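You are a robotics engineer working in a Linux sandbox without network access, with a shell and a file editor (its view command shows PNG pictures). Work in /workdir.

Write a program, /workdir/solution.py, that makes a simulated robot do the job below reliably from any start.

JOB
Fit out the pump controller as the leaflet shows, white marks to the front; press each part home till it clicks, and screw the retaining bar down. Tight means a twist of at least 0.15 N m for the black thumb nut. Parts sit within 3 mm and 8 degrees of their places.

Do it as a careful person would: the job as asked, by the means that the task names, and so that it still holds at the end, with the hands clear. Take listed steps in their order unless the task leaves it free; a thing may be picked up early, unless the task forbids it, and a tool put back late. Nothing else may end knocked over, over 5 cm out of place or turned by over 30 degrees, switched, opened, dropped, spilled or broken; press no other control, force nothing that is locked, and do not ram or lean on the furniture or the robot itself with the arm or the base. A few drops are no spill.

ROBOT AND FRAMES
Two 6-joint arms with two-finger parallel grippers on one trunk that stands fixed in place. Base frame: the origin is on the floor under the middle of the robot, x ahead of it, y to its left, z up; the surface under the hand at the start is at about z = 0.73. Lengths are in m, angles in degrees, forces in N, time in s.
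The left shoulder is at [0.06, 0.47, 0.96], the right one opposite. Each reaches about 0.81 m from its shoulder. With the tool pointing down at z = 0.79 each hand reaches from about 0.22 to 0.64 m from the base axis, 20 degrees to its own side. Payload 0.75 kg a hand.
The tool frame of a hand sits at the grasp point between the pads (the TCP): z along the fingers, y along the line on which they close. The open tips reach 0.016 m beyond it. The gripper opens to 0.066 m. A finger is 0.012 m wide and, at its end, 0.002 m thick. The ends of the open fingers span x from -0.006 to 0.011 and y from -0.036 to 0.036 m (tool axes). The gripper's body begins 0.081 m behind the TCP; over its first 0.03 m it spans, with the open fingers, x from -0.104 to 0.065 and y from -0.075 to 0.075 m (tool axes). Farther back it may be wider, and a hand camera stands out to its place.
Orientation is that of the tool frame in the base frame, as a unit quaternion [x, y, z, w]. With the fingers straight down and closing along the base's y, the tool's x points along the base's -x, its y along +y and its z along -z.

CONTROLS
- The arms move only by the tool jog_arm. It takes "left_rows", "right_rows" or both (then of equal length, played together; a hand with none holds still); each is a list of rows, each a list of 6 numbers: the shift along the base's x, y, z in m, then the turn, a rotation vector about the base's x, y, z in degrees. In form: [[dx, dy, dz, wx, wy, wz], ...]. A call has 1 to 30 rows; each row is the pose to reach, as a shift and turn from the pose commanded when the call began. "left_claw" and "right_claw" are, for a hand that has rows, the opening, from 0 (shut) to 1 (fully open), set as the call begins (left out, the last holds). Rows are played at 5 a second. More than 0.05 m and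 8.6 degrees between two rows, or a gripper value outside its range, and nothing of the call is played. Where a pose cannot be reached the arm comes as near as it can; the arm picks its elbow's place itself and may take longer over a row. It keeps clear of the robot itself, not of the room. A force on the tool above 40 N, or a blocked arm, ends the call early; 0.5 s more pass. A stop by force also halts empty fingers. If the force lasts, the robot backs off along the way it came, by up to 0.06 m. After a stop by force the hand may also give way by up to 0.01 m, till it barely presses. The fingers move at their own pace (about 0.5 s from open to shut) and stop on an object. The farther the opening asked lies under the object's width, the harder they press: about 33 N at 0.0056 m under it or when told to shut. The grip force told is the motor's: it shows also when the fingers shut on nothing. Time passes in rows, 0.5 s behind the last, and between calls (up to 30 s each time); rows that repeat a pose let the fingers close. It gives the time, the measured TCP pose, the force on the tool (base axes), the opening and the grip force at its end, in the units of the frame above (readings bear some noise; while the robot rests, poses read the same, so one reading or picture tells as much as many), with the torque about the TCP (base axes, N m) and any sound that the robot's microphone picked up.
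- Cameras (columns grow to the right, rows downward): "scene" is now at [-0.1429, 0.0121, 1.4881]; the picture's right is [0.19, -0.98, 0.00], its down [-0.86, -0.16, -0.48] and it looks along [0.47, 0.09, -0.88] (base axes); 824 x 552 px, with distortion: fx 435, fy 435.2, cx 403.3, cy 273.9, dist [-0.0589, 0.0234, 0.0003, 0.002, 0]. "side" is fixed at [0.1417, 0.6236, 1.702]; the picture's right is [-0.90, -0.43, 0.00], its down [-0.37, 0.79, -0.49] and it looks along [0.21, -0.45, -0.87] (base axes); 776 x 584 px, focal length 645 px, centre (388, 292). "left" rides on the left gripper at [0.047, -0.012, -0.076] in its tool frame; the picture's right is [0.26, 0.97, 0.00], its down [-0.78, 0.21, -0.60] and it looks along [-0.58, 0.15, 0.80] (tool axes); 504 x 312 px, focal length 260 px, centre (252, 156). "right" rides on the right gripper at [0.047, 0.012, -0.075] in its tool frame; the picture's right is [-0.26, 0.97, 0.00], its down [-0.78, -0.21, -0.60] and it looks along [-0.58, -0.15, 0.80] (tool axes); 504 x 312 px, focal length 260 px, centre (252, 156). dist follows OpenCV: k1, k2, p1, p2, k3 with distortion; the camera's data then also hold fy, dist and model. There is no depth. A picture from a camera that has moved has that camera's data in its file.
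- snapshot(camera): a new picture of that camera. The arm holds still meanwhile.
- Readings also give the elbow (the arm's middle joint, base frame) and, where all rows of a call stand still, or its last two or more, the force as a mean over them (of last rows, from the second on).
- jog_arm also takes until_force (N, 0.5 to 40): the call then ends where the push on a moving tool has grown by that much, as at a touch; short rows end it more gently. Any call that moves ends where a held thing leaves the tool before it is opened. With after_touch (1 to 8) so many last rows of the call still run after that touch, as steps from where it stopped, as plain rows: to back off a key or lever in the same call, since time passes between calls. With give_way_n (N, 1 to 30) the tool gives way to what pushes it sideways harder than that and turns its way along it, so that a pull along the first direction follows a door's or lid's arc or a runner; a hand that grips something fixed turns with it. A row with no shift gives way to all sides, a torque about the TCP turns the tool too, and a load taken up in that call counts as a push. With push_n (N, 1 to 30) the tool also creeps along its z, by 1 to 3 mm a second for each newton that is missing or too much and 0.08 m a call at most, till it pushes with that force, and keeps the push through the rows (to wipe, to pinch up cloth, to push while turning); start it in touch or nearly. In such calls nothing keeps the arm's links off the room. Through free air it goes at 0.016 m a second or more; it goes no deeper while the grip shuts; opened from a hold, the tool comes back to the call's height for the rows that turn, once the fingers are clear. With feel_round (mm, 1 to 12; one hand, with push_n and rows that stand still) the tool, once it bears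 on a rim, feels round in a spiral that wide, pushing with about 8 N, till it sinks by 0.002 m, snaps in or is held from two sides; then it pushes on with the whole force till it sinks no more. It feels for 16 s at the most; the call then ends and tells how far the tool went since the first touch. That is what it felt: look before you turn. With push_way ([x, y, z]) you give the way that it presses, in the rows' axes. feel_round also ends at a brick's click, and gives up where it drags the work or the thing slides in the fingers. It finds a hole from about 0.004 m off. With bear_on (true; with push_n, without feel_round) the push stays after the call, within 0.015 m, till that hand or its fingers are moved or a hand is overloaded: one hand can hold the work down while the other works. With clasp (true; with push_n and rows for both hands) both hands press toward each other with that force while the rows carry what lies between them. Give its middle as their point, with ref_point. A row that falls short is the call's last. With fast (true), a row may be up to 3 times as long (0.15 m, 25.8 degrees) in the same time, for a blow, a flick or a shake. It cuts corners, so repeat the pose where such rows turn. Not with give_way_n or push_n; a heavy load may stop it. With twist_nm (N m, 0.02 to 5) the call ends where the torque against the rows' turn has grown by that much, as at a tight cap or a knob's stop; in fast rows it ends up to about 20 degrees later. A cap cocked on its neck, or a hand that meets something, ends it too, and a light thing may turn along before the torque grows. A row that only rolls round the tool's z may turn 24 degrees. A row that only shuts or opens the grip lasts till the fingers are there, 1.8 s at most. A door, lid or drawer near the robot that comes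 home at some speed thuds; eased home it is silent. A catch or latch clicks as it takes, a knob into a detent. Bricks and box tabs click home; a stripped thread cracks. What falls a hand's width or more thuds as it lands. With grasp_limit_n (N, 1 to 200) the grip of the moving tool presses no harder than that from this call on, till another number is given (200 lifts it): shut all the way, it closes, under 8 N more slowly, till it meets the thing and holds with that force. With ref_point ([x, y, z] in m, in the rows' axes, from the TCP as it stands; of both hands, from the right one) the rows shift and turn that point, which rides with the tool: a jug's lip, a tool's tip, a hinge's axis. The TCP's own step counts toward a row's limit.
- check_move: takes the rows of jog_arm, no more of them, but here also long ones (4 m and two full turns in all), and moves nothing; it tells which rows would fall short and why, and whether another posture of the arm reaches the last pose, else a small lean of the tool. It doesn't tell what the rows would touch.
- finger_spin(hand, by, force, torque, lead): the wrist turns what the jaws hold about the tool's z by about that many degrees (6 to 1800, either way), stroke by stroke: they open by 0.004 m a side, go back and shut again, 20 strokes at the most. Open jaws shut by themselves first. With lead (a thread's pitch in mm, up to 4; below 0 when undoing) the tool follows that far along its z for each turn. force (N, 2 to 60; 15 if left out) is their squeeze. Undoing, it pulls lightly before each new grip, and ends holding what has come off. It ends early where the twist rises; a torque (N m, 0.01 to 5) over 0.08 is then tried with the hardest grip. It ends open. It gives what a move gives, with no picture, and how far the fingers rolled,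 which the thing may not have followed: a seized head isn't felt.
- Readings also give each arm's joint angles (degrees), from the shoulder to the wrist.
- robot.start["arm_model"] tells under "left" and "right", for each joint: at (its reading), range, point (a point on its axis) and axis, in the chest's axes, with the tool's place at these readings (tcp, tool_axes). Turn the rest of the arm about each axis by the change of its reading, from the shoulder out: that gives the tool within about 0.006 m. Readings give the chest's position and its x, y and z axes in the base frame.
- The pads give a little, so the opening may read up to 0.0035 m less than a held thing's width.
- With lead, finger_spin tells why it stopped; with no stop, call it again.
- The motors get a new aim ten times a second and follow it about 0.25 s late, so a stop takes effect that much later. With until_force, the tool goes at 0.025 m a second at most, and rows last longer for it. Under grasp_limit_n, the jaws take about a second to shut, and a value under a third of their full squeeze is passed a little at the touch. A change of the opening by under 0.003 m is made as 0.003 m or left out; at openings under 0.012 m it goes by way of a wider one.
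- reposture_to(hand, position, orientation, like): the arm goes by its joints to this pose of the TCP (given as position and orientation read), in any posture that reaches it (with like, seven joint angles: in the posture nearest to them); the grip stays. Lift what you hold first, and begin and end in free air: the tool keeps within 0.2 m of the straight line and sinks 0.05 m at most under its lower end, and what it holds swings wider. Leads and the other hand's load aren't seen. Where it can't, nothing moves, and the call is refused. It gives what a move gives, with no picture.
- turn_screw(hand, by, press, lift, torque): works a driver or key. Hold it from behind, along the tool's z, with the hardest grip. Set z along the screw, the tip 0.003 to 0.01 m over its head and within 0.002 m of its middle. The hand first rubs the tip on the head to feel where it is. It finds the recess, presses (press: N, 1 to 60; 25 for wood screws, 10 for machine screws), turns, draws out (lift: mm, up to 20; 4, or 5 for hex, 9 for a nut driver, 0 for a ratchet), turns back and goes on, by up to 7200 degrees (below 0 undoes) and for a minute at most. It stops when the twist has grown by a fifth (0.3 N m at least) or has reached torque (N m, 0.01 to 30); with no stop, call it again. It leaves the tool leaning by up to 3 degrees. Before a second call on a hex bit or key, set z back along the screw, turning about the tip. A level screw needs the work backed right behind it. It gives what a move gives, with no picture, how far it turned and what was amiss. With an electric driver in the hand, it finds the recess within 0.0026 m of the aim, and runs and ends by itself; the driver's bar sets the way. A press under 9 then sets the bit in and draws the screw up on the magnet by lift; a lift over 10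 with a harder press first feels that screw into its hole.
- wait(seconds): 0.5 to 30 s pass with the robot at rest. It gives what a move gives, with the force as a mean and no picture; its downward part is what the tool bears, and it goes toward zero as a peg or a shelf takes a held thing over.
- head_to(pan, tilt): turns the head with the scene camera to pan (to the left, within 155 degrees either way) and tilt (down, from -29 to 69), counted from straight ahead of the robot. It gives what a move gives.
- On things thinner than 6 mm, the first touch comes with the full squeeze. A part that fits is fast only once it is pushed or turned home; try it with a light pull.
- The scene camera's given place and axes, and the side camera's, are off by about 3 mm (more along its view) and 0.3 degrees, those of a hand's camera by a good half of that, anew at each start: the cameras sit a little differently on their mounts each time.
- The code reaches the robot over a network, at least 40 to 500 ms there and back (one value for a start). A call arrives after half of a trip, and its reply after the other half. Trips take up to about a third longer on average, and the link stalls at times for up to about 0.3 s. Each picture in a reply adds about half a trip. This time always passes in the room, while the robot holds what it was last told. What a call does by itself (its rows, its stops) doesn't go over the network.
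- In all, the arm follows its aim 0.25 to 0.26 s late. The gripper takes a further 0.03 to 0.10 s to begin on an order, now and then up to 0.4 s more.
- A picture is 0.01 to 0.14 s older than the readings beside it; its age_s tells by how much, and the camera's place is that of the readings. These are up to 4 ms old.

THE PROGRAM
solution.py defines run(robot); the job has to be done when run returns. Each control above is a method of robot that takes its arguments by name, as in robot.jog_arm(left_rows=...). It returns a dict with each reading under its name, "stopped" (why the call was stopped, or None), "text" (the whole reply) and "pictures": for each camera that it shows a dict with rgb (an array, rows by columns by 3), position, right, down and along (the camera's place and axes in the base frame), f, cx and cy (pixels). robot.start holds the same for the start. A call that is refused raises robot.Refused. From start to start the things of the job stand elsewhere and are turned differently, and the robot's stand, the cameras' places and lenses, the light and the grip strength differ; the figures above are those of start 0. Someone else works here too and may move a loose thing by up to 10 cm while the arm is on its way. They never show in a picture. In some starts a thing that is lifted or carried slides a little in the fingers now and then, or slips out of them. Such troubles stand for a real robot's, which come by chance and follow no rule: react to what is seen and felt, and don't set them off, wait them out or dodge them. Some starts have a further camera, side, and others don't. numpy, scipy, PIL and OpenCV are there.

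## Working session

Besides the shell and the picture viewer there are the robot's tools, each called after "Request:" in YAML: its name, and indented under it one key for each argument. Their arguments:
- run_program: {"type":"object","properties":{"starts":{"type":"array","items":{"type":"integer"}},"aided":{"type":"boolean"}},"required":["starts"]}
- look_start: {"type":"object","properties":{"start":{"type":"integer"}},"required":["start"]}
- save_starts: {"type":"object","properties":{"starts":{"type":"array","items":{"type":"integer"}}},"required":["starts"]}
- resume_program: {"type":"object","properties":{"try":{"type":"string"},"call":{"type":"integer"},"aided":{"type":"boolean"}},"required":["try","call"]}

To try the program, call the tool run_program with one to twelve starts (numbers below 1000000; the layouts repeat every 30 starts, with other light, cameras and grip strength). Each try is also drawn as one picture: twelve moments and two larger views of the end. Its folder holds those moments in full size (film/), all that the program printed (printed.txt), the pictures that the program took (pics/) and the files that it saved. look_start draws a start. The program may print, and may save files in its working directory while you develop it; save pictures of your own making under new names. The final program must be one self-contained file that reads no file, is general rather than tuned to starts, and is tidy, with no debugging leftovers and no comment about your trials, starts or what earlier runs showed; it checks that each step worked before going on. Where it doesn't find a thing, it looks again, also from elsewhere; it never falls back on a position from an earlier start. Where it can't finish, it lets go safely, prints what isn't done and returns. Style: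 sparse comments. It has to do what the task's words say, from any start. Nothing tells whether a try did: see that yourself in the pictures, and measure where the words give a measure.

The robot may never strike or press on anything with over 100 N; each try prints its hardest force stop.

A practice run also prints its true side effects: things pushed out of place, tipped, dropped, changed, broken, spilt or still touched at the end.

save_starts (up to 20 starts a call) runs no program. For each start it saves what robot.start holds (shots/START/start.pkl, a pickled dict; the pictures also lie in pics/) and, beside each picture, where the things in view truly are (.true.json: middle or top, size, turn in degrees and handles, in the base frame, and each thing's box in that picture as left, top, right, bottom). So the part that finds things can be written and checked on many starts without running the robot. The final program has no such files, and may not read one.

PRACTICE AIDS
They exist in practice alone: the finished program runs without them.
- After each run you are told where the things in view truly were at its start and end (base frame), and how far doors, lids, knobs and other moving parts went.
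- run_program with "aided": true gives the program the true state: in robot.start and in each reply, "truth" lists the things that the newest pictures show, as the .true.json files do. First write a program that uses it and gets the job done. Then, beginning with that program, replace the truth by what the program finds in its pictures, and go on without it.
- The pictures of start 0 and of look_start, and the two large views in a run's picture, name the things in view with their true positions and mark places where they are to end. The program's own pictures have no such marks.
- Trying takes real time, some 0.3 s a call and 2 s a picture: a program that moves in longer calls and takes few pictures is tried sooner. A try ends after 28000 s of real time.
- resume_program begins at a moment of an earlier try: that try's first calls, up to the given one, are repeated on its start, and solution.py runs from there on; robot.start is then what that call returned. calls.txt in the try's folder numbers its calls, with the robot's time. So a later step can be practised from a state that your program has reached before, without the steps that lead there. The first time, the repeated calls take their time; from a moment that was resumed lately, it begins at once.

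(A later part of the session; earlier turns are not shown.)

```bash
cd /workdir && cat src/find.py src/fallen.py src/nuts.py; cat x/dev.py x/full.py
```

```text
TABLE_Z = .73


def find_frame(pic):
    """The frame's pose in the base frame and how well it fits, from a picture of the scene camera."""
    x, y = np.meshgrid(np.arange(.1, .9, .004), np.arange(-.7, .7, .004), indexing='ij')
    px = pic.pixels(apply(inv(pic.told), np.stack([x, y, x * 0 + TABLE_Z + .034], -1)))
    r, g, b = np.moveaxis(pic.sample(px, pic.rgb).astype('f4'), -1, 0)
    green = ((g > 1.25 * r + 4) & (g > 1.12 * b + 4) & pic.shows(px)).astype('f4')
    u, v = np.meshgrid(*[np.arange(-.2, .201, .004)] * 2, indexing='ij')
    guesses = []
    for yaw in range(-45, 46, 5):
        out = (np.abs(np.stack([u, v], -1) @ rot(Z, yaw)[:2, :2]) - [.075, .165]).max(-1)
        match = cv2.filter2D(green, -1, (1. * (out < .02) - 2 * (out < .02) * (out > 0)).astype('f4'), borderType=cv2.BORDER_CONSTANT)
        guesses.append((match.max(), yaw, x.flat[match.argmax()], y.flat[match.argmax()]))
    fits = [best_fit(pic, [(FIXED, inv(pic.told) @ pose([x, y, TABLE_Z + .01], rot(Z, yaw)))], doubt([15, 15, 5], [.3, .3, 3]))
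            for _, yaw, x, y in sorted(guesses)[-2:]]
    fit = max(fits, key=lambda f: f.score)
    T = pic.told @ fit.pose
    return pose(T[:3, 3], rot(Z, np.arctan2(T[1, 0], T[0, 0]) / DEG)), fit.score


def seen_from(camera, things):
    return [(model, inv(camera) @ T) for model, T in things]


class Map:
    """A placed picture seen from above, to find where it shows more than the known things."""
    CELL = 2 * MM

    def __init__(self, pic):
        x, y = np.meshgrid(np.arange(-.24, .21, self.CELL), np.arange(-.56, .56, self.CELL), indexing='ij')
        self.pic, self.points = pic, np.stack([x, y, x * 0 + .012], -1)
        q = apply(inv(pic.place), self.points)
        self.px = pic.pixels(q)
        shown = pic.shows(self.px) & (q[..., 2] > .02)
        due = np.zeros(q.shape, 'f4')
        due[shown] = np.nan_to_num(np.vstack([trace([(pic.fixed, inv(pic.place))], rays)[1] for rays in np.array_split(unit(q[shown]), 8)]))
        tone = np.log(pic.sample(self.px, cv2.GaussianBlur(pic.rgb.astype('f4'), (0, 0), .7)) + 20) - pic.cast
        self.strange = shown * np.clip(norm(tone - np.log(due + 20)) / .5 - 1, 0, .3)
        for colour in BLUE, TABLE, GREEN:
            ground = cv2.erode(np.all(due == colour, -1).astype('u1'), np.ones((3, 3))) > 0
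            if ground.any():
                off = tone - np.median(tone[ground], 0)
                around = np.where(ground[..., None], off, rng.normal(size=tone.shape) * .3)
                off -= (cv2.medianBlur(np.clip(around * 128 + 128, 0, 255).astype('u1'), 61) - 128.) / 128
                light = off.mean(-1)
                self.strange[ground] = np.clip(np.hypot(norm(off - light[..., None]) / .11, light / .28) - .6, 0, 1)[ground]
        self.strange[(np.abs(y - .064) < .11) & (np.abs(x - .03) < .11)] *= .3
        r, g, b = np.moveaxis(tone, -1, 0)
        green, amber, dark, pale = (np.clip(value + .5, 0, 1) for value in (
            (g - np.maximum(r, b) - .18) / .15, (r - b - .6) / .25, (4.7 - tone.max(-1)) / .2, (.27 - np.abs(r - b - .03)) / .15))
        plain = pale * (1 - green)
        self.looks = {'green': (green, 9, .5), 'amber': (amber, 11, .3), 'grey': (plain * (1 - dark), 9, 1.2),
                      'steel': ((1 - green) * (1 - amber) * (1 - .3 * dark), 26, .2), 'black': (dark * plain, 8, 1.2),
                      'card': (1 - plain * (1 - dark), 38, .3), 'bar': (plain * (1 - dark), 60, 0)}

    def blobs(self, look, others, last_seen):
        """The likeliest places of a part with this look."""
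        share, radius, apart = self.looks[look]
        share = share * self.strange
        for other in others:
            share = share * (self.pic.sample(self.px, self.pic.cover(other.kind.model, inv(self.pic.place) @ other.pose, 2).astype('u1')) == 0)
        inner, outer = (cv2.GaussianBlur(share.astype('f4'), (0, 0), k * radius * MM / self.CELL) for k in (.55, 1.4))
        match = (inner - apart * outer) * np.clip(1.2 - (np.abs(self.points[..., :2] - [-.03, 0]) - [.165, .44]).max(-1) / .1, .3, 1)
        tops = np.flatnonzero((match > .06) & (match == cv2.dilate(match, np.ones((radius + 1,) * 2))))
        if last_seen is not None:
            match *= 1 + (norm(self.points - last_seen) < .12)
        return self.points.reshape(-1, 3)[tops[np.argsort(-match.flat[tops])]]


def colour_cast(pic, things):
    """How much brighter each colour of the picture is than that of the model, as a logarithm."""
    px = np.c_[tuple(grid(*[np.linspace(4, n - 5, 40) for n in pic.size]))]
    px = px[pic.shows(px)]
    due = trace(seen_from(pic.place, things), pic.rays(px))[1]
    ground = np.all(due == BLUE, 1) | np.all(due == GREEN, 1)
    return np.median(np.log((pic.sample(px, pic.rgb)[ground] + 20.) / (due[ground] + 20)), 0) if ground.sum() > 25 else np.zeros(3)


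def at_centre(kind, T, shift, turn):
    """A covariance in a part's own axes from deviations along and about the board's axes at its centre."""
    return carried(inv(T) @ pose(apply(T, kind.centre)), doubt(shift, turn))


def grounded(pic, kind, T):
    """The pose moved along the line of sight until the part touches the fixed things."""
    poses = shifted(T, np.outer(np.arange(-15, 15, .25) * MM, unit(apply(T, kind.centre) - pic.place[:3, 3])))
    touching = pic.fixed.distance(apply(poses, kind.skin), MM).min(1) < -.1 * MM
    return poses[touching.argmax() if touching.any() else -1]


def suits(tone, colour):
    """How far tones (logarithms) suit a colour, whatever the shading."""
    off = tone - np.log(colour + 20)
    light = off.mean(-1)
    return np.exp(-.5 * (norm(off - light[..., None]) / .25) ** 2 - .5 * ((light + .15) / .5) ** 4)


def colour_match(pic, things):
    """How far the visible surfaces of the first thing have their colours."""
    model, T = things[0]
    px = np.argwhere(pic.cover(model, T, 0) & ~pic.hidden)[:, ::-1]
    px = px[::len(px) // 900 + 1]
    _, due, _, thing = trace(things, pic.rays(px))
    px, due = px[thing == 0], due[thing == 0]
    if len(px) < 20:
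        return 0
    _, which, counts = np.unique(due, axis=0, return_inverse=True, return_counts=True)
    return np.average(suits(np.log(pic.sample(px, pic.rgb) + 20.) - pic.cast, due), weights=counts[which.ravel()] ** -.6)


def seen_through(pic, things):
    """How well those edges of the fixed things show that the first thing would hide."""
    edges = Outline(pic, things[1:], most=2500)
    weights = edges.weights * (trace(things, pic.rays(edges.px))[3] == 0)
    return weights.any() and pull(*edges.peaks(pic, 2), 0 * weights, .8)[1] @ weights / (weights.sum() + 10)


def part_fit(pic, kind, T, others, spread, spans=None, odd=0):
    """The fit of a part near a pose on the board, with a merit from its edges and its colours."""
    things = seen_from(pic.place, [(kind.model, T)] + others)
    fit = Fit(pic, things, spread, spans=spans) if spans else best_fit(pic, things, spread)
    fit.on_board, fit.colour = pic.place @ fit.pose, colour_match(pic, [(kind.model, fit.pose)] + things[1:])
    sunk = -pic.fixed.distance(apply(fit.on_board, kind.skin), MM).min() / MM
    fit.merit = fit.score + .5 * fit.colour - .003 * fit.surprise - odd - .04 * np.clip(sunk - 1, 0, 8)
    return fit


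def rest_fit(pic, kind, T, others):
    """The fit of a part near a pose: standing in the rack, lying as flat as that, or leaning on something."""
    def fit_near(T, spread, *options):
        return part_fit(pic, kind, T, others, spread + carried(inv(T), pic.spread), *options)

    if kind.racked and T[2, 2] > .9:
        return fit_near(T, doubt([2, .6, .5], [2, .5, .8]))
    flat = fit_near(T, at_centre(kind, T, [3, 3, .3], [.5, .5, 10]), (7, 4, 2.5, 2))
    T = grounded(pic, kind, fit_near(T, at_centre(kind, T, 3, [7, 7, 10]), (7, 4, 2.5)).on_board)
    return max(flat, fit_near(T, at_centre(kind, T, [2, 2, .3], 4), (3, 2), .04), key=lambda f: f.merit)


def refit(pic, kind, T, others):
    """The best fit of a part within a few mm, level, of a pose."""
    return part_fit(pic, kind, T, others, at_centre(kind, T, [2.8, 2.8, .5], [1, 1, 3]) + carried(inv(T), pic.spread))


def flipped_fits(pic, kind, T, others):
    """The fits of a part that lies as T does, but the other way round."""
    lowest = apply(T, kind.model.corners)[:, 2].min()
    return [refit(pic, kind, shifted(T @ flip, Z * (lowest - apply(T @ flip, kind.model.corners)[:, 2].min())), others) for flip in kind.flips]


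def right_way(votes, fits):
    """Of a fit and its flipped ones, the one that this and earlier pictures speak for, with the votes counted from it."""
    votes = votes + [fit.merit for fit in fits]
    best = votes.argmax()
    return fits[best], np.maximum(votes - votes[best], -.6)[np.arange(len(fits)) ^ best]


def locate(pic, kind, point, others):
    """The best fit of a part that is seen about at a point, in any of its resting poses."""
    camera = inv(pic.place)
    place = np.r_[point[:2], max(.5 - GROUND.cast(np.r_[point[:2], .5], -Z[None])[0][0], -.01)]
    blur = float(np.clip(np.round(.0018 * pic.f[0] / norm(apply(camera, place))), 2, 4))
    shifts = np.c_[tuple(grid(*[np.arange(-7, 8) * np.clip(kind.radius / 15, .002, .004)] * 2, [0]))]
    guesses = []
    for R, odd in kind.faces:
        poses = kind.resting(rot(Z, kind.yaws) @ R, place)
        sight = pic.place[:3, 3] - place
        for T in shifted(poses, sight * [1, 1, 0] * (apply(poses[0], kind.centre)[2] - point[2]) / sight[2]):
            edges = Outline(pic, seen_from(pic.place, [(kind.model, T), (GROUND, pose())]), most=60)
            if len(edges.px) > 20:
                px = pic.pixels(apply(camera @ T, edges.points)[:, None] + shifts @ camera[:3, :3].T)
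                step = edges.across[:, None] * blur
                r = edges.response(pic.sample(px + step, pic.blurred(blur)) - pic.sample(px - step, pic.blurred(blur)))
                score = edges.weights @ np.where(pic.shows(px), r / (r + 25), .15) / edges.weights.sum()
                guesses.append((score.max() - odd / 2, odd, shifted(T, shifts[score.argmax()])))
    fits = [(rest_fit(pic, kind, T, others), odd) for _, odd, T in sorted(guesses, key=lambda g: -g[0])[:10]]
    return max(fits, key=lambda f: f[0].merit - f[1], default=[None])[0]


def read_rack(pic, cards):
    """Gives each card the place in the rack, and the way round, whose colours suit it best."""
    stands = cards[0].stands
    suits = np.array([[max(colour_match(pic, seen_from(pic.place, [(card.kind.model, T @ pose(R=rot(X, lean))), (FIXED, pose())]
                                                       + [(card.kind.model, S) for S in stands[::2] if gap_between(S, T)[0] > 1]))
                           for lean in (-1.5, 1.5)) for T in stands] for card in cards]).reshape(len(cards), -1, 2)
    for card, slot in zip(*linear_sum_assignment(-suits.max(2))):
        cards[card].pose = stands[2 * slot + suits[card, slot].argmax()]


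class Witness:
    """A placed picture that tells how much better a part, in some poses, explains its colours than the known things do."""

    def __init__(self, pic, kind, others):
        self.pic, self.kind = pic, kind
        px = np.stack(np.meshgrid(*[np.arange(0, n, 2) for n in pic.size]), -1)
        parts = [trace(seen_from(pic.place, others), rays)[:2] for rays in np.array_split(pic.rays(px.reshape(-1, 2)), 8)]
        depth, due = (np.concatenate(part) for part in zip(*parts))
        tone = np.log(pic.sample(px, cv2.GaussianBlur(pic.rgb.astype('f4'), (0, 0), .8)) + 20) - pic.cast
        known = cv2.dilate(np.nan_to_num(suits(tone, due.reshape(tone.shape)), nan=1), np.ones((2, 2)))
        self.gains = np.array([np.log((suits(tone, colour) + .1) / (known + .1)) * pic.shows(px) for colour in kind.model.colours], 'f4')
        self.depth = depth.reshape(known.shape)

    def gain(self, q, solid, gains):
        i, j = (np.clip(np.rint(k / 2), 0, n - 1).astype('i4') for k, n in zip(self.pic.pixels(q).T[::-1], self.depth.shape))
        return gains[solid, i.T, j.T] * (norm(q) < self.depth[i.T, j.T] + .004)

    def spots(self, points, solid):
        """How much the picture speaks for a solid of the part being at each of some points."""
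        return self.gain(apply(inv(self.pic.place), points), solid, cv2.GaussianBlur(np.maximum(self.gains[solid], 0), (0, 0), 2)[None].repeat(solid + 1, 0))

    def support(self, T):
        ways, points, solids, weights = self.kind.aspects
        T = inv(self.pic.place) @ T
        view = (np.einsum('nk,nkj->nj', -apply(T, self.kind.centre), T[:, :3, :3]) @ ways.T).argmax(1)
        return (self.gain(apply(T.astype('f4'), points[view]), solids[view], self.gains) * weights[view]).sum(1)


def rough_poses(witnesses, kind, near):
    """Different poses, of any tilt, that best explain the colours of some pictures."""
    anchor = np.array(kind.grips[0][1]) * MM
    solid = kind.model.cast(anchor + Y, -Y[None])[1][0]
    points = near + np.c_[tuple(grid(*[np.arange(-.16, .16, .005)] * 2, np.arange(0, .19, .005)))]
    odds = np.sum([np.sqrt(w.spots(points, solid)) for w in witnesses], 0) ** 8 + 1e-9
    T = pose(points[rng.choice(len(points), 40000, p=odds / odds.sum(dtype='f8'))], Rotation.random(40000, rng).as_matrix())

    def support(T):
        T = T @ pose(-anchor)
        sunk = np.maximum(-.012 - apply(T, kind.model.corners)[..., 2].min(-1), 0)
        return np.concatenate([sum(w.support(some) for w in witnesses) for some in np.array_split(T, len(T) // 4000 + 1)]) - sunk / MM

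    score = support(T)
    for count, size in (400, 1), (300, .7), (200, .5), (120, .35), (80, .25), (80, .15):
        T = T[np.argsort(-score)[:count], None] @ screw(rng.normal(size=(count, 40, 6)) * np.repeat([5 * MM, 14 * DEG], 3) * size * (np.arange(40) > 0)[:, None])
        score = support(T.reshape(-1, 4, 4)).reshape(count, -1)
        T, score = T[np.arange(count), score.argmax(1)], score.max(1)
    chosen = []
    for S in T[np.argsort(-score)] @ pose(-anchor):
        if all(norm(apply(S, kind.model.corners) - apply(other, kind.model.corners)).max() > .15 * kind.radius for other in chosen):
            chosen.append(S)
    return chosen[:12]


def joint_fit(pics, kind, T, others):
    """The merit and the pose of a part fitted to some pictures one after the other."""
    for shift, turn, spans in (2, 3, None), (1, 1.5, (3, 2)):
        spread, merits, weights = at_centre(kind, T, shift, turn), [], []
        for pic in pics:
            fit = part_fit(pic, kind, T, others, spread + carried(inv(T), pic.spread), spans)
            T, spread = fit.on_board, inv(inv(spread) + inv(fit.noise + carried(inv(T), pic.spread)))
            merits.append(fit.merit)
            weights.append(np.sqrt(fit.length + 1))
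    through = np.mean([seen_through(pic, seen_from(pic.place, [(kind.model, T)] + others)) for pic in pics])
    return np.average(merits, weights=weights) - max(through - .25, 0), T


def fallen_pose(pics, kind, near, others):
    """The merit and the pose of a part that has fallen near a point and may lie anyhow."""
    poses = rough_poses([Witness(pic, kind, others) for pic in pics], kind, near)
    fits = [joint_fit(pics, kind, T, others) for T in poses]
    best = max(fits, key=lambda f: f[0])[1]
    return max(fits + [joint_fit(pics, kind, best @ flip, others) for flip in kind.flips], key=lambda f: f[0])


PITCH, NUT_GAP = .0008, .023 + NUT.spare


class Finisher(Fitter):
    """Lays the bar on its posts and screws the thumb nuts down, in strokes of the whole hand round the stud."""

    def onto_studs(self, arm, offset):
        """Lowers the bar or a nut, feeling for the studs' tips if need be; tells whether they are in the holes."""
        kind = arm.thing.kind
        self.line_up(arm, kind.entry + .003, offset, .7)
        arm.glide(self.over(arm, kind.entry - .003, offset), step=1.5)
        self.doubt_frame(1)
        if self.height(arm) > kind.entry - .0015:
            arm.feel(3, 6)
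            self.doubt_frame(2)
        for height in sorted({kind.entry - .008, kind.drop}, reverse=True):
            arm.glide(self.over(arm, height), step=1.5)
            self.study(arm)
            if self.height(arm) > min(kind.entry - .003, height + .9 * kind.drop):
                return False
        return True

    def lies_home(self, arm, bar):
        """Tells whether the bar lies on its posts, if need be after a nudge."""
        rise = self.standing(arm, bar)
        if rise is not None and rise > .005:
            self.poke(arm, bar, (8,))
            rise = self.standing(arm, bar)
        return rise is not None and rise < .007

    def round_stud(self, nut, hold, angles, heights):
        return shifted(nut.seat @ pose(R=rot(Z, angles)), np.multiply.outer(heights, Z)) @ hold

    def stroke(self, arm, nut, hold, lowest):
        """The longest clockwise run of angles through which the arm can turn a hold."""
        angles = np.arange(360, -360, -6.)
        low, high = (self.round_stud(nut, hold, angles, height) for height in (lowest, NUT.entry + .006))
        free = np.minimum(arm.slack(low), arm.slack(high)) > 2
        free[1:] &= np.abs(np.diff(arm.sense.joints(low), axis=0)).max(1) < 20 * DEG
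        if free.any():
            free[free] = arm.clearance(low[free], self.room(nut), NUT_GAP) > .0015
        ends = np.flatnonzero(np.diff(np.r_[0, free, 0])).reshape(-1, 2)
        return max((angles[a:b] for a, b in ends), key=len, default=angles[:0])

    def turn(self, arm, nut, hold, angles, heights, **options):
        return arm.follow(arm.sense.joints(self.round_stud(nut, hold, angles, heights)), **options)

    def best_stroke(self, nut):
        """The arm, the hold and the angles that turn a nut best."""
        options = [(arm, hold, self.stroke(arm, nut, hold, 0), cost) for hold, _, cost in zip(*NUT.holds) for arm in self.arms.values()
                   if hold[1, 1] > .999 and hold[2, 2] < -.45]
        arm, hold, angles, _ = max(options, key=lambda o: 20 * np.log(min(len(o[2]), 45) + .1) - 15 * np.arccos(-o[1][2, 2]) - 3 * o[3] + 2 * (o[0] is self.busy))
        if len(angles) < 4:
            raise Trouble('no hand can turn it')
        return arm, hold, angles

    def take_nut(self, arm, nut, T):
        if max(gap_between(arm.tool, T)) > 15:
            arm.travel(shifted(T, self.way_out(arm, T, nut, NUT_GAP) * .025), self.room(), NUT_GAP)
            seat = nut.seat
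            self.look(arm)
            T = nut.seat @ inv(seat) @ T
        arm.glide(T)
        arm.settle(T, 1, 2)
        arm.claw(0, grasp_limit_n=200)

    def screw_down(self, arm, nut):
        """Turns a nut that stands on its stud until it is tight; tells whether it is."""
        arm, hold, angles = self.best_stroke(nut)
        turned = stops = early_stops = 0
        while turned < 6000 and early_stops < 8:
            height = self.standing(arm, nut)
            if height is None or height > NUT.entry - .002:
                break
            nut.caught |= height < .0033
            self.take_nut(arm, nut, self.round_stud(nut, hold, angles[0], height))
            # Strokes get shorter near the seat; once the twist has risen, a slow one must reach a greater twist.
            run = angles[:6 if stops else int(np.clip(30 * height / PITCH, 16, 56))]
            heights = np.maximum(height + PITCH * (run - run[0]) / 360, 0) - (.5 if nut.caught or turned < 900 else 2) * MM
            stopped = self.turn(arm, nut, hold, run, heights, turn=4 if stops else 8, twist_nm=.22 if stops else .15)
            now = np.argmin(gap_between(self.round_stud(nut, hold, run, 0), arm.tool)[1])
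            stops = stops + 1 if 'torque' in (stopped or '') else 0
            turned, early_stops = turned + max(run[0] - run[now], 30), early_stops + (stops and now < 8)
            arm.claw(NUT_GAP)
            self.doubt_frame(2 if stopped else 1)
            if (stops > 1 and height < .0018) or (early_stops > 3 and height < .003):
                self.release(arm, nut, NUT_GAP, BACK_OFF)
                return True
            self.turn(arm, nut, hold, run[now::-1], heights[now] + MM, turn=8)
        self.release(arm, nut, NUT_GAP, BACK_OFF)
        if nut.caught:
            raise Trouble('the %s did not get tight' % nut.name)
        return False
import sys, pickle, time, traceback, base64, zlib, copy
np.set_printoptions(suppress=True,linewidth=200,precision=2)
LIMIT=4500
class Enough(BaseException): pass
class Spy:
    def __init__(s, r): s.r=r; s.start=r.start; s.Refused=r.Refused; s.calls=[]; s.lastpic=None; s.n0=0; s.truth=r.start.get('truth')
    @property
    def n(s): return s.n0+len(s.calls)
    def __getattr__(s, n):
        def f(**k):
            if time.time()-D.t0>LIMIT: raise Enough()
            try: a=getattr(s.r,n)(**k)
            except s.r.Refused as e:
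                s.calls.append((n,k,{'refused':str(e)})); log('REFUSED',n,str(e)[:150]); raise
            if n=='snapshot': s.lastpic=dict(a['pictures'][k['camera']],cam=k['camera'])
            if 'truth' in a: s.truth=a['truth']
            s.calls.append((n,k,{x:v for x,v in a.items() if x not in('pictures','truth')}))
            if a.get('stopped'): log('stopped',a['stopped'])
            return a
        return f
D=type('D',(),{})(); D.lines=[]; D.pics=[]; D.points={}; D.extra=[]
def log(*a):
    D.lines.append('%4d %4.0f '%(D.spy.n,time.time()-D.t0)+' '.join(('%.2f'%x if isinstance(x,(float,np.floating)) else str(x)) for x in a))
def tw(A,B): return np.round(unscrew(inv(A)@B)/np.r_[[MM]*3,[DEG]*3],1)
def err(A,B): return np.round(np.r_[(B-A)[:3,3]/MM,turn_between(A,B)/DEG],1)
def state(b):
    return dict(n=D.spy.n,base=b.base,frame=b.frame,frame_doubt=b.frame_doubt,busy=b.busy and b.busy.hand,
      things=[{k:v for k,v in vars(t).items() if k not in('kind','stands','shunned')} for t in b.things],
      arms={h:dict({k:v for k,v in vars(a).items() if k not in('robot','sense','thing','reply')},sense=vars(a.sense),thing=a.thing and b.things.index(a.thing)) for h,a in b.arms.items()})
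def checkpoint(b,tag):
    D.points[D.spy.n]=(tag,pickle.dumps(state(b))); log('## point',tag)
def restore(cls,spy,blob):
    s=pickle.loads(zlib.decompress(base64.b64decode(blob))); b=cls.__new__(cls); b.robot=spy; b.base=s['base']; b.things=kit(); b.arms={}; spy.n0=s['n']
    b.frame=s.get('frame',pose()); b.frame_doubt=s.get('frame_doubt',doubt([2,2,0],[0,0,.6])); 
    for t,v in zip(b.things,s['things']): vars(t).update(v)
    b.rebuild()
    for h,v in s['arms'].items():
        a=Arm.__new__(Arm); a.clicks=0; vars(a).update(v); a.robot=spy; a.sense=Sense.__new__(Sense); vars(a.sense).update(v['sense']); a.thing=None if v['thing'] is None else b.things[v['thing']]; a.reply=spy.start; b.arms[h]=a
    b.busy=b.arms.get(s['busy']); return b
def wrap(cls,name,after):
    f=getattr(cls,name)
    def g(self,*a,**k):
        r=f(self,*a,**k); after(self,r,*a,**k); return r
    setattr(cls,name,g)
def keep(b,pic,arm=None):
    d=dict(D.spy.lastpic); d['rgb']=cv2.imencode('.jpg',np.ascontiguousarray(d['rgb'][...,2::-1]),[1,96,cv2.IMWRITE_JPEG_SAMPLING_FACTOR,cv2.IMWRITE_JPEG_SAMPLING_FACTOR_444])[1]
    D.pics.append(dict(d,n=D.spy.n,place=pic.place,spread=pic.spread,cast=pic.cast,mount=arm and arm.sense.mount,gap=arm and arm.gap,tag='',show=[],poses=[t.pose for t in b.things],base=b.base,frame=b.frame,done=[t.done for t in b.things]))
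def a_look(b,pic,arm):
    keep(b,pic,arm); f=pic.fit
    if not pic.placed or f.surprise>12: log('  look p%d'%(len(D.pics)-1),pic.placed,f.score,f.length,f.surprise)
def a_confirm(b,ok,pic,t,*k):
    f=b.last_fit; D.pics[-1]['show'].append((b.things.index(t),f.on_board)); D.pics[-1]['tag']+=' conf'
    log('  confirm p%d'%(len(D.pics)-1),t.name,'ROUGH' if ok and t.rough else ok,f.score,f.colour,f.merit,np.round(apply(f.on_board,t.kind.centre)/MM,1),'up',f.on_board[2,:3].round(2))
def a_study(b,moved,arm,*k):
    f,l=b.both; D.pics[-1]['show'].append((b.things.index(arm.thing),D.pics[-1]['place']@b.last_fit.pose)); D.pics[-1]['tag']+=' study'
    log('  study p%d'%(len(D.pics)-1),'firm' if b.last_fit is f else 'LOOSE' if b.last_fit is l else 'FLIPPED',f.score,f.surprise,l.score,'moved',moved,tw(f.pose,l.pose) if b.last_fit is l else '','gap %.1f'%(arm.gap/MM),tiperr(arm) if abs(tiperr(arm)[:3]).max()<90 else '')
def a_plan(p,r):
    count,total,path,grips,it=p.report; H=len(p.holds); prev=p.thing.pose; d=[]
    for (seat,T),g in zip(path,grips):
        h=p.holds[g%H]; tl=lambda A:-1 if A is None else np.arccos(-(A@h)[2,2])/DEG
        d.append('%s w%.0f c%.1f %.0f>%.0f(%s)'%('LR'[g//H],p.widths[g%H]/MM,p.costs[g%H],tl(prev),tl(T),'seat' if seat else '%d,%d %s'%(T[0,3]/MM,T[1,3]/MM,'up' if T[2,2]>.9 else 'ly'))); prev=T
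    log('plan',p.thing.name,count,total,*d)
wrap(Bench,'look',a_look); wrap(Bench,'overview',lambda b,pic,*k:keep(b,pic)); wrap(Bench,'confirm',a_confirm); wrap(Handler,'study',a_study); wrap(Planner,'next_step',a_plan)
def said(arm): return [l for l in arm.reply['text'].split('\n') if not l.startswith(('time','left_','right_','chest','head','left j','right j','stops so'))]
def tiperr(arm):
    T=arm.tool@arm.grasp; tip=arm.thing.kind.tips.mean(0); seat=arm.thing.seat
    return np.round(np.r_[(apply(T,tip)-apply(seat,tip))/MM,turn_between(seat,T)/DEG],1)
def a_rise(b,r,pic,t):
    D.pics[-1]['show'].append((b.things.index(t),pic.place@b.last_fit.pose)); D.pics[-1]['tag']+=' rise'
    log('  rise p%d'%(len(D.pics)-1),t.name,r and r/MM,b.last_fit.score,err(t.seat,pic.place@b.last_fit.pose))
wrap(Fitter,'bear',lambda b,r,arm,force:log('  bear',force,tiperr(arm),arm.force,said(arm) or ''))
wrap(Fitter,'line_up',lambda b,r,arm,*k,**kw:log(' lined',tiperr(arm)))
wrap(Fitter,'into_socket',lambda b,r,arm,o:log(' IN',r,tiperr(arm)))
wrap(Fitter,'into_slot',lambda b,r,arm,o:log(' IN',r,tiperr(arm)))
wrap(Finisher,'onto_studs',lambda b,r,arm,o:log(' IN',r,tiperr(arm),b.height(arm)/MM))
wrap(Fitter,'push',lambda b,r,arm:log(' pushed',arm.clicks,tiperr(arm)))
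wrap(Fitter,'fetch',lambda b,r,t:checkpoint(b,'over '+t.name))
wrap(Fitter,'rise',a_rise)
wrap(Bench,'follow_frame',lambda b,r,pic:log('  frame',b.frame_fit.score,b.frame_fit.length,b.frame_fit.surprise,err(pose(),b.frame)[[0,1,5]],np.sqrt(b.frame_doubt[0,0])/MM))
wrap(Arm,'feel',lambda a,r,*k:log('  feel',tiperr(a),a.force,said(a)))
wrap(Fitter,'poke',lambda b,r,arm,*k:log('POKED',arm.clicks))
wrap(Handler,'pick',lambda b,r,arm,*k:log('picked',arm.thing is not None,arm.gap/MM,arm.grip))
wrap(Finisher,'best_stroke',lambda b,r,t:log('stroke',r[0].hand,np.arccos(-r[1][2,2])/DEG,r[2][0],r[2][-1]))
wrap(Finisher,'turn',lambda b,r,arm,nut,hold,*k,**o:'twist_nm' in o and log('  turned',o['twist_nm'],k[0][0],err(nut.seat,arm.tool@inv(hold)),arm.force,'tw',arm.twist,arm.gap/MM,arm.grip,said(arm) or ''))
wrap(Job,'place',lambda b,r,t,a:t.placed and checkpoint(b,'released'))
wrap(Job,'install',lambda b,r,t:checkpoint(b,'done '+t.name))
wrap(Handler,'grip_deeper',lambda b,r,arm:log('DEEPER',tw(pose(),arm.grasp@arm.hold)))
def a_comb(b,r,t):
    m,T=b.combed
    if T is None: return log('COMB none')
    for d in D.pics[-4:]: d['show'].append((b.things.index(t),T)); d['tag']+=' comb'
    log('COMB p%d'%(len(D.pics)-1),t.name,m,np.round(t.last_seen/MM),np.round(apply(T,t.kind.centre)/MM,1),'up',T[2,:3].round(2))
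wrap(Bench,'comb',a_comb)
wrap(Job,'back_off',lambda b,r:log('BACK OFF',sys.exc_info()[1]))
_next=Planner.next_step
def next_step(p):
    try: return _next(p)
    except Trouble: D.extra.append(('plan',state(D.b),D.b.things.index(p.thing))); raise
Planner.next_step=next_step
BLOB=None
def begin(robot,cls):
    D.spy=Spy(robot); D.t0=time.time()
    if BLOB: D.b=restore(cls,D.spy,BLOB); return D.b
    b=D.b=cls(D.spy); b.set_up(); log('set up',b.base[:3,3],[t.name for t in b.things if t.pose is None]); return b
_route=Arm.route
def route(a,T,room,gap):
    try: return _route(a,T,room,gap)
    except Trouble: log('NO ROUTE'); D.extra.append(('route',state(D.b),a.hand,T)); raise
Arm.route=route
def end():
    with contextlib.suppress(Exception): checkpoint(D.b,'end')
    open('log.txt','w').write('\n'.join(D.lines)+'\n')
    pickle.dump(dict(pics=D.pics,points=D.points,calls=D.spy.calls,n0=D.spy.n0,extra=D.extra),open('dev.pkl','wb'))
    print(D.spy.n,'calls',round(time.time()-D.t0),'s')
def run(robot):
    b=None
    try:
        b=begin(robot,Job)
        if not BLOB:
            for t in sorted(b.things,key=lambda t:t.sure):
                if not t.stands:
                    with contextlib.suppress(Trouble): b.find(t)
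            checkpoint(b,'surveyed')
        for t in b.things:
            if not t.done: b.install(t)
    except Trouble as e: log('FAILED',e)
    except Enough: log('FAILED time')
    except Exception: log('CRASH',traceback.format_exc()[-700:].replace('\n','|'))
    try: b.clear_hands()
    except Enough: pass
    except Trouble as e: log('FAILED',e)
    except Exception: log('CRASH',traceback.format_exc()[-700:].replace('\n','|'))
    end(); print('not done',[t.name for t in b.things if not t.done][:1])
```

```bash
cd /workdir && cat t17.py; cat ed.py; cat lg.py; cat pv.py; cat t12.py; cat stats.py; sed -n 1,60p src/kin.py
```

```text
from pv import *
import devlib,glob,re,os,copy
GL=Outline.__init__.__globals__
def rbox(x0,x1,y0,y1,z0,z1,r,colour,w=1):
    P=[]
    for x,sx in((x0,1),(x1,-1)):
        for y,sy in((y0,1),(y1,-1)):
            for z,sz in((z0,1),(z1,-1)):
                P+=[(x,y+sy*r,z+sz*r),(x+sx*r,y,z+sz*r),(x+sx*r,y+sy*r,z)]
    return Solid(P,colour,w)
def card_model(colour,o):
    h=o.get('h',(-30,21.8,6.8,84.5,105.8)); m=o.get('m',(-30.4,-20.8,7.4,92.2,106.8))
    S=[box(-50,50,-.9,.9,8,88,(35,80,50),weight=o.get('bw',1)),box(-36,20,-.9,.9,0,8,(150,120,40),weight=.5),
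       rbox(h[0],h[1],-h[2],h[2],h[3],h[4],o['r'],colour,o.get('hw',1)) if o.get('r') else box(h[0],h[1],-h[2],h[2],h[3],h[4],colour,weight=o.get('hw',1)),box(m[0],m[1],-m[2],m[2],m[3],m[4],WHITE,weight=o.get('mw',1))]
    if o.get('split'): S+=[box(m[0],m[1],-m[2],m[2],h[4],m[4],WHITE,weight=1)]; S[3]=box(m[0],m[1],-m[2],m[2],m[3],h[4],WHITE)
    if o.get('cw'): S+=[box(x-.5,x+.5,-.9,.9,87,88,(35,80,50),weight=o['cw']) for x in(-49.5,49.5)]
    M=Model(S); M.weights=M.weights*(1+(o.get('xw',1)-1)*np.abs(M.tangents[:,1])); return M
def carries(run):
    L=open(f'runs/{run}/log.txt').read().split('\n'); C=[]; 
    for a,l in enumerate(L):
        m=re.search(r'study p(\d+)',l)
        if m:
            if 'picked True' in L[a+1] or 'DEEPER' in L[a+1] or not C: C.append([])
            C[-1].append([int(m[1]),'D' if 'DEEPER' in L[a+1] else ''])
        elif C and ' lined ' in l: C[-1][-1][1]+='L'
        elif C and ' IN 1 ' in l: C[-1][-1][1]+='C'
        elif C and re.search(' IN (0|False)',l): C[-1][-1][1]+='F'
        elif C and ' IN True' in l: C[-1][-1][1]+='T'
    return C
def scene(K,d,i):
    fixed=Model(BOARD.solids+solids_at(FRAME,d['frame'])+[s for t,dn in zip(K,d['done']) if dn for s in solids_at(t.kind.model,d['frame']@t.seat,.5)])
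    return fixed,[(fixed,pose())]+[(K[j].kind.model,S) for j,S in enumerate(d['poses']) if S is not None and j!=i and not d['done'][j]]
def pick_grasp(R,k,i):
    d=R['pics'][k]; hand=d['cam']; calls=R['calls']; n=d['n']-R['n0']
    def tool(r): return pose(r[hand+'_position'],Rotation.from_quat(r[hand+'_orientation']).as_matrix())
    c=[c for c in calls[:n] if c[1].get(hand+'_claw')==0][-1]; last=[c for c in calls[:n] if hand+'_position' in c[2]][-1]
    T=d['place']@inv(d['mount'])@inv(tool(last[2]))@tool(c[2])
    P=[S for e in R['pics'][:k] for j,S in e['show'] if j==i and 'conf' in e['tag']][-1]
    G=inv(T)@P; c=np.array([-4,0,96])*MM if i in range(5,10) else np.zeros(3)
    y=G[:3,np.abs(G[1,:3]).argmax()]; R_=Rotation.from_rotvec(np.cross(y,Y*np.sign(y[1]))).as_matrix()
    return pose(apply(G,c)*[1,0,1],R_@G[:3,:3])@pose(-c)
def held(pic,kind,before,anchor,mount,gap,others,o):
    tool=pic.place@inv(mount)
    if o.get('unmask',1): pic.hidden=np.zeros_like(pic.hidden); others=others+[(finger_model(gap+MM),tool)]
    def fit_near(grasp,shift,turn,*options):
        spread=carried(inv(grasp)@pose([PAD_X,0,.01]),doubt(shift,turn))
        return part_fit(pic,kind,tool@grasp,others,spread,*options)
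    firm=fit_near(anchor if o.get('anchor') else before,*o.get('firm',([.6,.4,.6],[.7,.8,.7])),(5,3,2))
    slides=np.outer([0,.008,.016][:3 if kind.racked and firm.score<.45 else 1],-tool[2,:3])
    loose=max((fit_near(g,*o.get('loose',([4,.5,4],[2,9,2]))) for g in shifted(before,slides)),key=lambda f:f.score)
    return (firm if firm.score-.003*firm.surprise>loose.score-o.get('gain',.05) else loose),firm,loose
def job(a):
    run,o=a; GL['LW']=o.get('lw',1); GL['CW']=o.get('crease',.4); best_fit.__defaults__=(o.get('keep',2),); K=kit()
    for t in K[5:10]: t.kind.model=card_model(CARDS[t.name.split()[0]],o)
    R=load(run); out=[]
    for c in carries(run):
        i=R['pics'][c[0][0]]['show'][-1][0]; kind=K[i].kind
        if i not in o.get('which',range(5,10)) or 'D' in c[0][1] or (o.get('which') and not any('C' in t for k,t in c)): continue
        d=R['pics'][c[0][0]]; A=G=pick_grasp(R,c[0][0],i) if kind.racked else d['mount']@inv(d['place'])@d['show'][-1][1]; seq=[]
        for k,tag in c:
            d=R['pics'][k]; p=getpic(d); p.fixed,others=scene(K,d,i)
            fit,firm,loose=held(p,kind,G,A,d['mount'],d['gap'],others,o) if not o.get('blind') else [type('F',(),dict(pose=inv(d['mount'])@G,score=0,colour=0))]*3
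            G=d['mount']@fit.pose
            seq.append(dict(k=k,tag=tag,G=G,A=A,firm=firm.score,loose=loose.score,isloose=fit is loose,colour=fit.colour,tool=d['place']@inv(d['mount']),seat=d['frame']@K[i].seat,old=d['mount']@inv(d['place'])@d['show'][-1][1]))
            if fit is loose: A=G
        out.append((run,i,seq))
    return out
def report(name,res,key='G'):
    K=kit(); E=[];big=[];bad=[]
    for run,i,seq in res:
        kind=K[i].kind; lined=None
        for a,s in enumerate(seq):
            mv=norm(apply(s[key],kind.model.corners)-apply(seq[a-1][key] if a else s['A'],kind.model.corners)).max()/MM
            if mv>4: big.append('%s:%d%s(%.0f)'%(run[9:],s['k'],s['tag'],mv))
            if 'L' in s['tag']: lined=s[key]
            if 'C' in s['tag'] and lined is not None:
                E.append((apply(inv(s['seat'])@s['tool']@lined,kind.tips)-kind.tips).ravel()/MM)
                if abs(E[-1]-([0,.6,-.7]*2 if kind.racked else [0,0,-.5])).max()>(2.2 if kind.racked else 1.4): bad.append('%s:%d'%(run[2:3]+run[8:],s['k'])+str(E[-1][:3].round().astype(int)))
    E=np.array(E); print(name,len(E),'mean',E.mean(0).round(1),'std',E.std(0).round(2),'mad',(1.48*np.median(abs(E-np.median(E,0)),0)).round(2),'firm %.2f'%np.mean([s['firm'] for r in res for s in r[2]]),'\n  ',len(big),'bad',len(bad),' '.join(bad)[:400],flush=True)
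if __name__=='__main__':
    import multiprocessing as mp
    runs=[r[5:] for r in sorted(glob.glob(sys.argv[1])) if os.path.exists(r+'/dev.pkl')]
    for name,o in zip(sys.argv[2::2],sys.argv[3::2]):
        with mp.Pool(2) as P: res=sum(P.map(job,[(r,eval('dict(%s)'%o)) for r in runs],1),[])
        pickle.dump(res,open(f'v/held_{name}.pkl','wb')); report(name+' '+o,res)
def sub(f,a,b):
    f='/workdir/'+f; s=open(f).read(); assert s.count(a)==1,(f,s.count(a),a); open(f,'w').write(s.replace(a,b))
def swap(f,start,end,new):
    """replaces from `start` up to (not including) `end`; end None = to the end of the file"""
    f='/workdir/'+f; s=open(f).read(); assert s.count(start)==1,(f,s.count(start),start); i=s.index(start); j=len(s) if end is None else s.index(end,i+1)
    open(f,'w').write(s[:i]+new+s[j:])
import sys,re
# lg.py run from to [skip regex]
L=open(f'/workdir/runs/{sys.argv[1]}/log.txt').read().split('\n')
a,b=int(sys.argv[2]),int(sys.argv[3]); skip=sys.argv[4] if len(sys.argv)>4 else r'study p\d+ firm.*moved 0\.|confirm.*True'
for l in L:
    m=re.match(r'\s*(\d+)\s+(\d+) (.*)',l)
    if m and a<=int(m[1])<=b and not (skip and re.search(skip,l)):
        s=re.sub(r'\s+',' ',m[3]).replace('[ ','[').replace(' ]',']').replace('. ',' ').replace("the right tool went since the first touch",'went').replace("the left tool went since the first touch",'went').replace('; the commanded pose is now the measured one','')
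        print(m[1],s[:int(sys.argv[5]) if len(sys.argv)>5 else 150])
from devlib import *
# pv.py run cols scale [cropmm] idx...   (idx like 5 or 3-9)
def load(run): return pickle.load(open(f'/workdir/runs/{run}/dev.pkl','rb'))
def getpic(d):
    d=dict(d); d['rgb']=cv2.imdecode(d['rgb'],1)[...,::-1].copy(); p=Picture(d); p.place,p.spread,p.cast=d['place'],d['spread'],d['cast']; p.fixed=Model(BOARD.solids+solids_at(FRAME,d['frame']))
    if d['mount'] is not None: p.hidden=p.cover(finger_model(d['gap']),inv(d['mount']),4)
    return p
if __name__=='__main__':
    K=kit(); ims=[]; cols,sc,crop=int(sys.argv[1]),float(sys.argv[2]),int(sys.argv[3])
    for a in sys.argv[4:]:
        if 'start' in a: R=load(a); name=a; continue
        r=[int(x) for x in a.split('-')]
        for k in range(r[0],min(r[-1]+1,len(R['pics']))):
            d=R['pics'][k]; p=getpic(d); shown={i:T for i,T in d['show']}
            others=[(K[i].kind.model,T) for i,T in enumerate(d['poses']) if T is not None and i not in shown]
            L=[seen_from(p.place,[(K[i].kind.model,T),(p.fixed,pose())]+others) for i,T in shown.items()][-1:]
            if sc>0: L.append(seen_from(p.place,[(p.fixed,pose())]+others+[(K[i].kind.model,T) for i,T in shown.items()]))
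            c=None
            if crop and shown:
                i,T=d['show'][-1]; c=(np.clip(p.pixels(apply(inv(p.place)@T,K[i].kind.centre)),0,p.size),crop)
            ims.append(overlay(p,L,sc=abs(sc),flip=d['cam']!='scene',crop=c,tag=f'{name[4:]} p{k} n{d["n"]}'+d['tag']))
    sheet(ims,cols)
from t5 import *
for run,which in (('034_start6','surveyed'),('034_start3','end')):
    R=load(run); s=[pickle.loads(v[1]) for v in R['points'].values() if v[0]==which][0]
    b=restore(s); b.things[1].pose=None
    for t in b.things[:4]: t.pose=t.seat; t.done=True
    b.rebuild()
    th=b.things[4]; print(th.pose.round(3),th.centre)
    P=Planner(b,th); first=P.rate(th.pose[None],True,50); print(np.isfinite(first).sum((0,2)))
    t0=time.time()
    try: P.next_step()
    except Trouble as x: print(x)
    show(P,th); print(time.time()-t0)
import sys,re,glob,collections
for run in sorted(glob.glob(f'runs/{sys.argv[1]}_start*')):
    out=[];c=collections.Counter();t0=0
    try: L=open(run+'/log.txt').read().split('\n')
    except FileNotFoundError: continue
    for l in L:
        m=re.match(r'\s*(\d+)\s+(\d+)\s+(.*)',l)
        if not m: continue
        s=m[3]
        for k,p in (('p','picked True'),('x','picked False'),('F',r'IN (False|0)'),('f','feel'),('k','POKED'),('S','stopped.*(40 N|blocked)'),('L','stopped.*left the tool'),('B','BACK OFF [^N]'),('n','confirm.* False'),('r','confirm.*ROUGH'),('Z','FLIPPED'),('s',r'study.*moved ([3-9]|\d\d)')):
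            if re.search(p,s) and (k in 'Zsnr' or re.match(p,s)): c[k]+=1
        if s.startswith(('## point done','## point end','## point surv')):
            w=s.split()[3] if 'done' in s else s.split()[2]
            out.append(w[:4]+':'+''.join(k+(str(n) if n>1 else '') for k,n in c.items())); c.clear()
    print(run[5:],' '.join(out),m[2] if m else L[-2].split()[1])
import contextlib
import functools
import itertools

import numpy as np
import cv2
from scipy.optimize import linear_sum_assignment
from scipy.spatial import ConvexHull
from scipy.spatial.transform import Rotation

X, Y, Z = np.eye(3)
HANDS = ('left', 'right')
MM, DEG = .001, np.pi / 180
rng = np.random.default_rng(1)


class Trouble(Exception):
    """A step did not work."""


class Lost(Exception):
    """The thing has left the fingers."""


# Poses are 4 x 4 matrices, twists a shift and a rotation vector; most helpers also take stacks of them.

def norm(v):
    return np.linalg.norm(v, axis=-1)


def unit(v):
    return np.asarray(v, float) / norm(v)[..., None]


def skew(v):
    return np.cross(np.eye(3), np.asarray(v, float)[..., None, :])


def pose(p=(0, 0, 0), R=np.eye(3)):
    p, R = np.asarray(p, float), np.asarray(R, float)
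    T = np.zeros(np.broadcast_shapes(p.shape[:-1], R.shape[:-2]) + (4, 4))
    T[..., :3, :3], T[..., :3, 3], T[..., 3, 3] = R, p, 1
    return T


def screw(twist):
    twist = np.asarray(twist, float)
    W, a = skew(twist[..., 3:]), norm(twist[..., 3:])[..., None, None] + 1e-5
    b, c = (1 - np.cos(a)) / a ** 2, (a - np.sin(a)) / a ** 3
    return pose(((np.eye(3) + b * W + c * W @ W) @ twist[..., :3, None])[..., 0], np.eye(3) + np.sin(a) / a * W + b * W @ W)


def unscrew(T):
    w = Rotation.from_matrix(T[:3, :3]).as_rotvec()
    return np.r_[np.linalg.solve(screw(np.c_[np.eye(3), [w] * 3])[:, :3, 3].T, T[:3, 3]), w]


def rot(axis, deg):
    W, a = skew(unit(axis)), np.radians(deg)[..., None, None]
    return np.eye(3) + np.sin(a) * W + (1 - np.cos(a)) * W @ W
```

```bash
cd /workdir && grep -n "yellow card" runs/037_start33/log.txt | head -20
```

```text
211: 342 1387   confirm p94 yellow card True 0.67 0.57 0.92 [ 24.3 397.2  58.6] up [-0.    0.02  1.  ]
212: 342 1387 plan yellow card 0 5.70 L w14 c0.5 25>25(seat)
213: 344 1391   confirm p95 yellow card True 0.70 0.44 0.90 [ 24.4 397.2  58.9] up [-0.    0.02  1.  ]
216: 349 1400 plan yellow card 0 3.96 L w14 c0.0 -1>25(seat)
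218: 351 1407 plan yellow card 1200 9.49 L w14 c0.0 -1>21(25,265 up) L w14 c0.5 25>25(seat)
223: 363 1443 plan yellow card 1200 13.47 L w14 c0.0 -1>21(25,265 up) L w14 c0.5 25>25(seat)
229: 380 1491 plan yellow card 1200 16.91 L w14 c0.0 -1>20(25,265 up) L w14 c0.5 35>35(seat)
235: 397 1538 plan yellow card 0 6.63 L w14 c0.0 -1>21(seat)
237: 399 1544 ## point over yellow card
246: 416 1602 plan yellow card 0 5.84 L w14 c0.0 -1>27(seat)
248: 418 1606 ## point over yellow card
257: 435 1654 plan yellow card 1200 7.91 L w14 c0.0 -1>28(seat)
259: 437 1657 ## point over yellow card
266: 446 1691 plan yellow card 1500 18.99 L w14 c0.0 -1>26(25,265 up) L w14 c0.5 35>35(seat)
268: 448 1698 plan yellow card 1200 13.74 L w14 c0.0 -1>51(25,265 up) L w14 c0.5 35>35(seat)
270: 450 1703 plan yellow card 1200 12.46 L w14 c0.0 -1>52(seat)
272: 452 1710 ## point over yellow card
288: 471 1796   rise p138 yellow card None 0.28 [-0.  -0.  10.4 -0.3  0.4  0.1]
289: 475 1808   rise p139 yellow card None 0.24 [-0.1  0.   6.1 -0.3 -0.8  0.1]
290: 477 1811   rise p140 yellow card 0 0.57 [-0.   0.1 -0.1 -2.1 -0.2  0.1]
```

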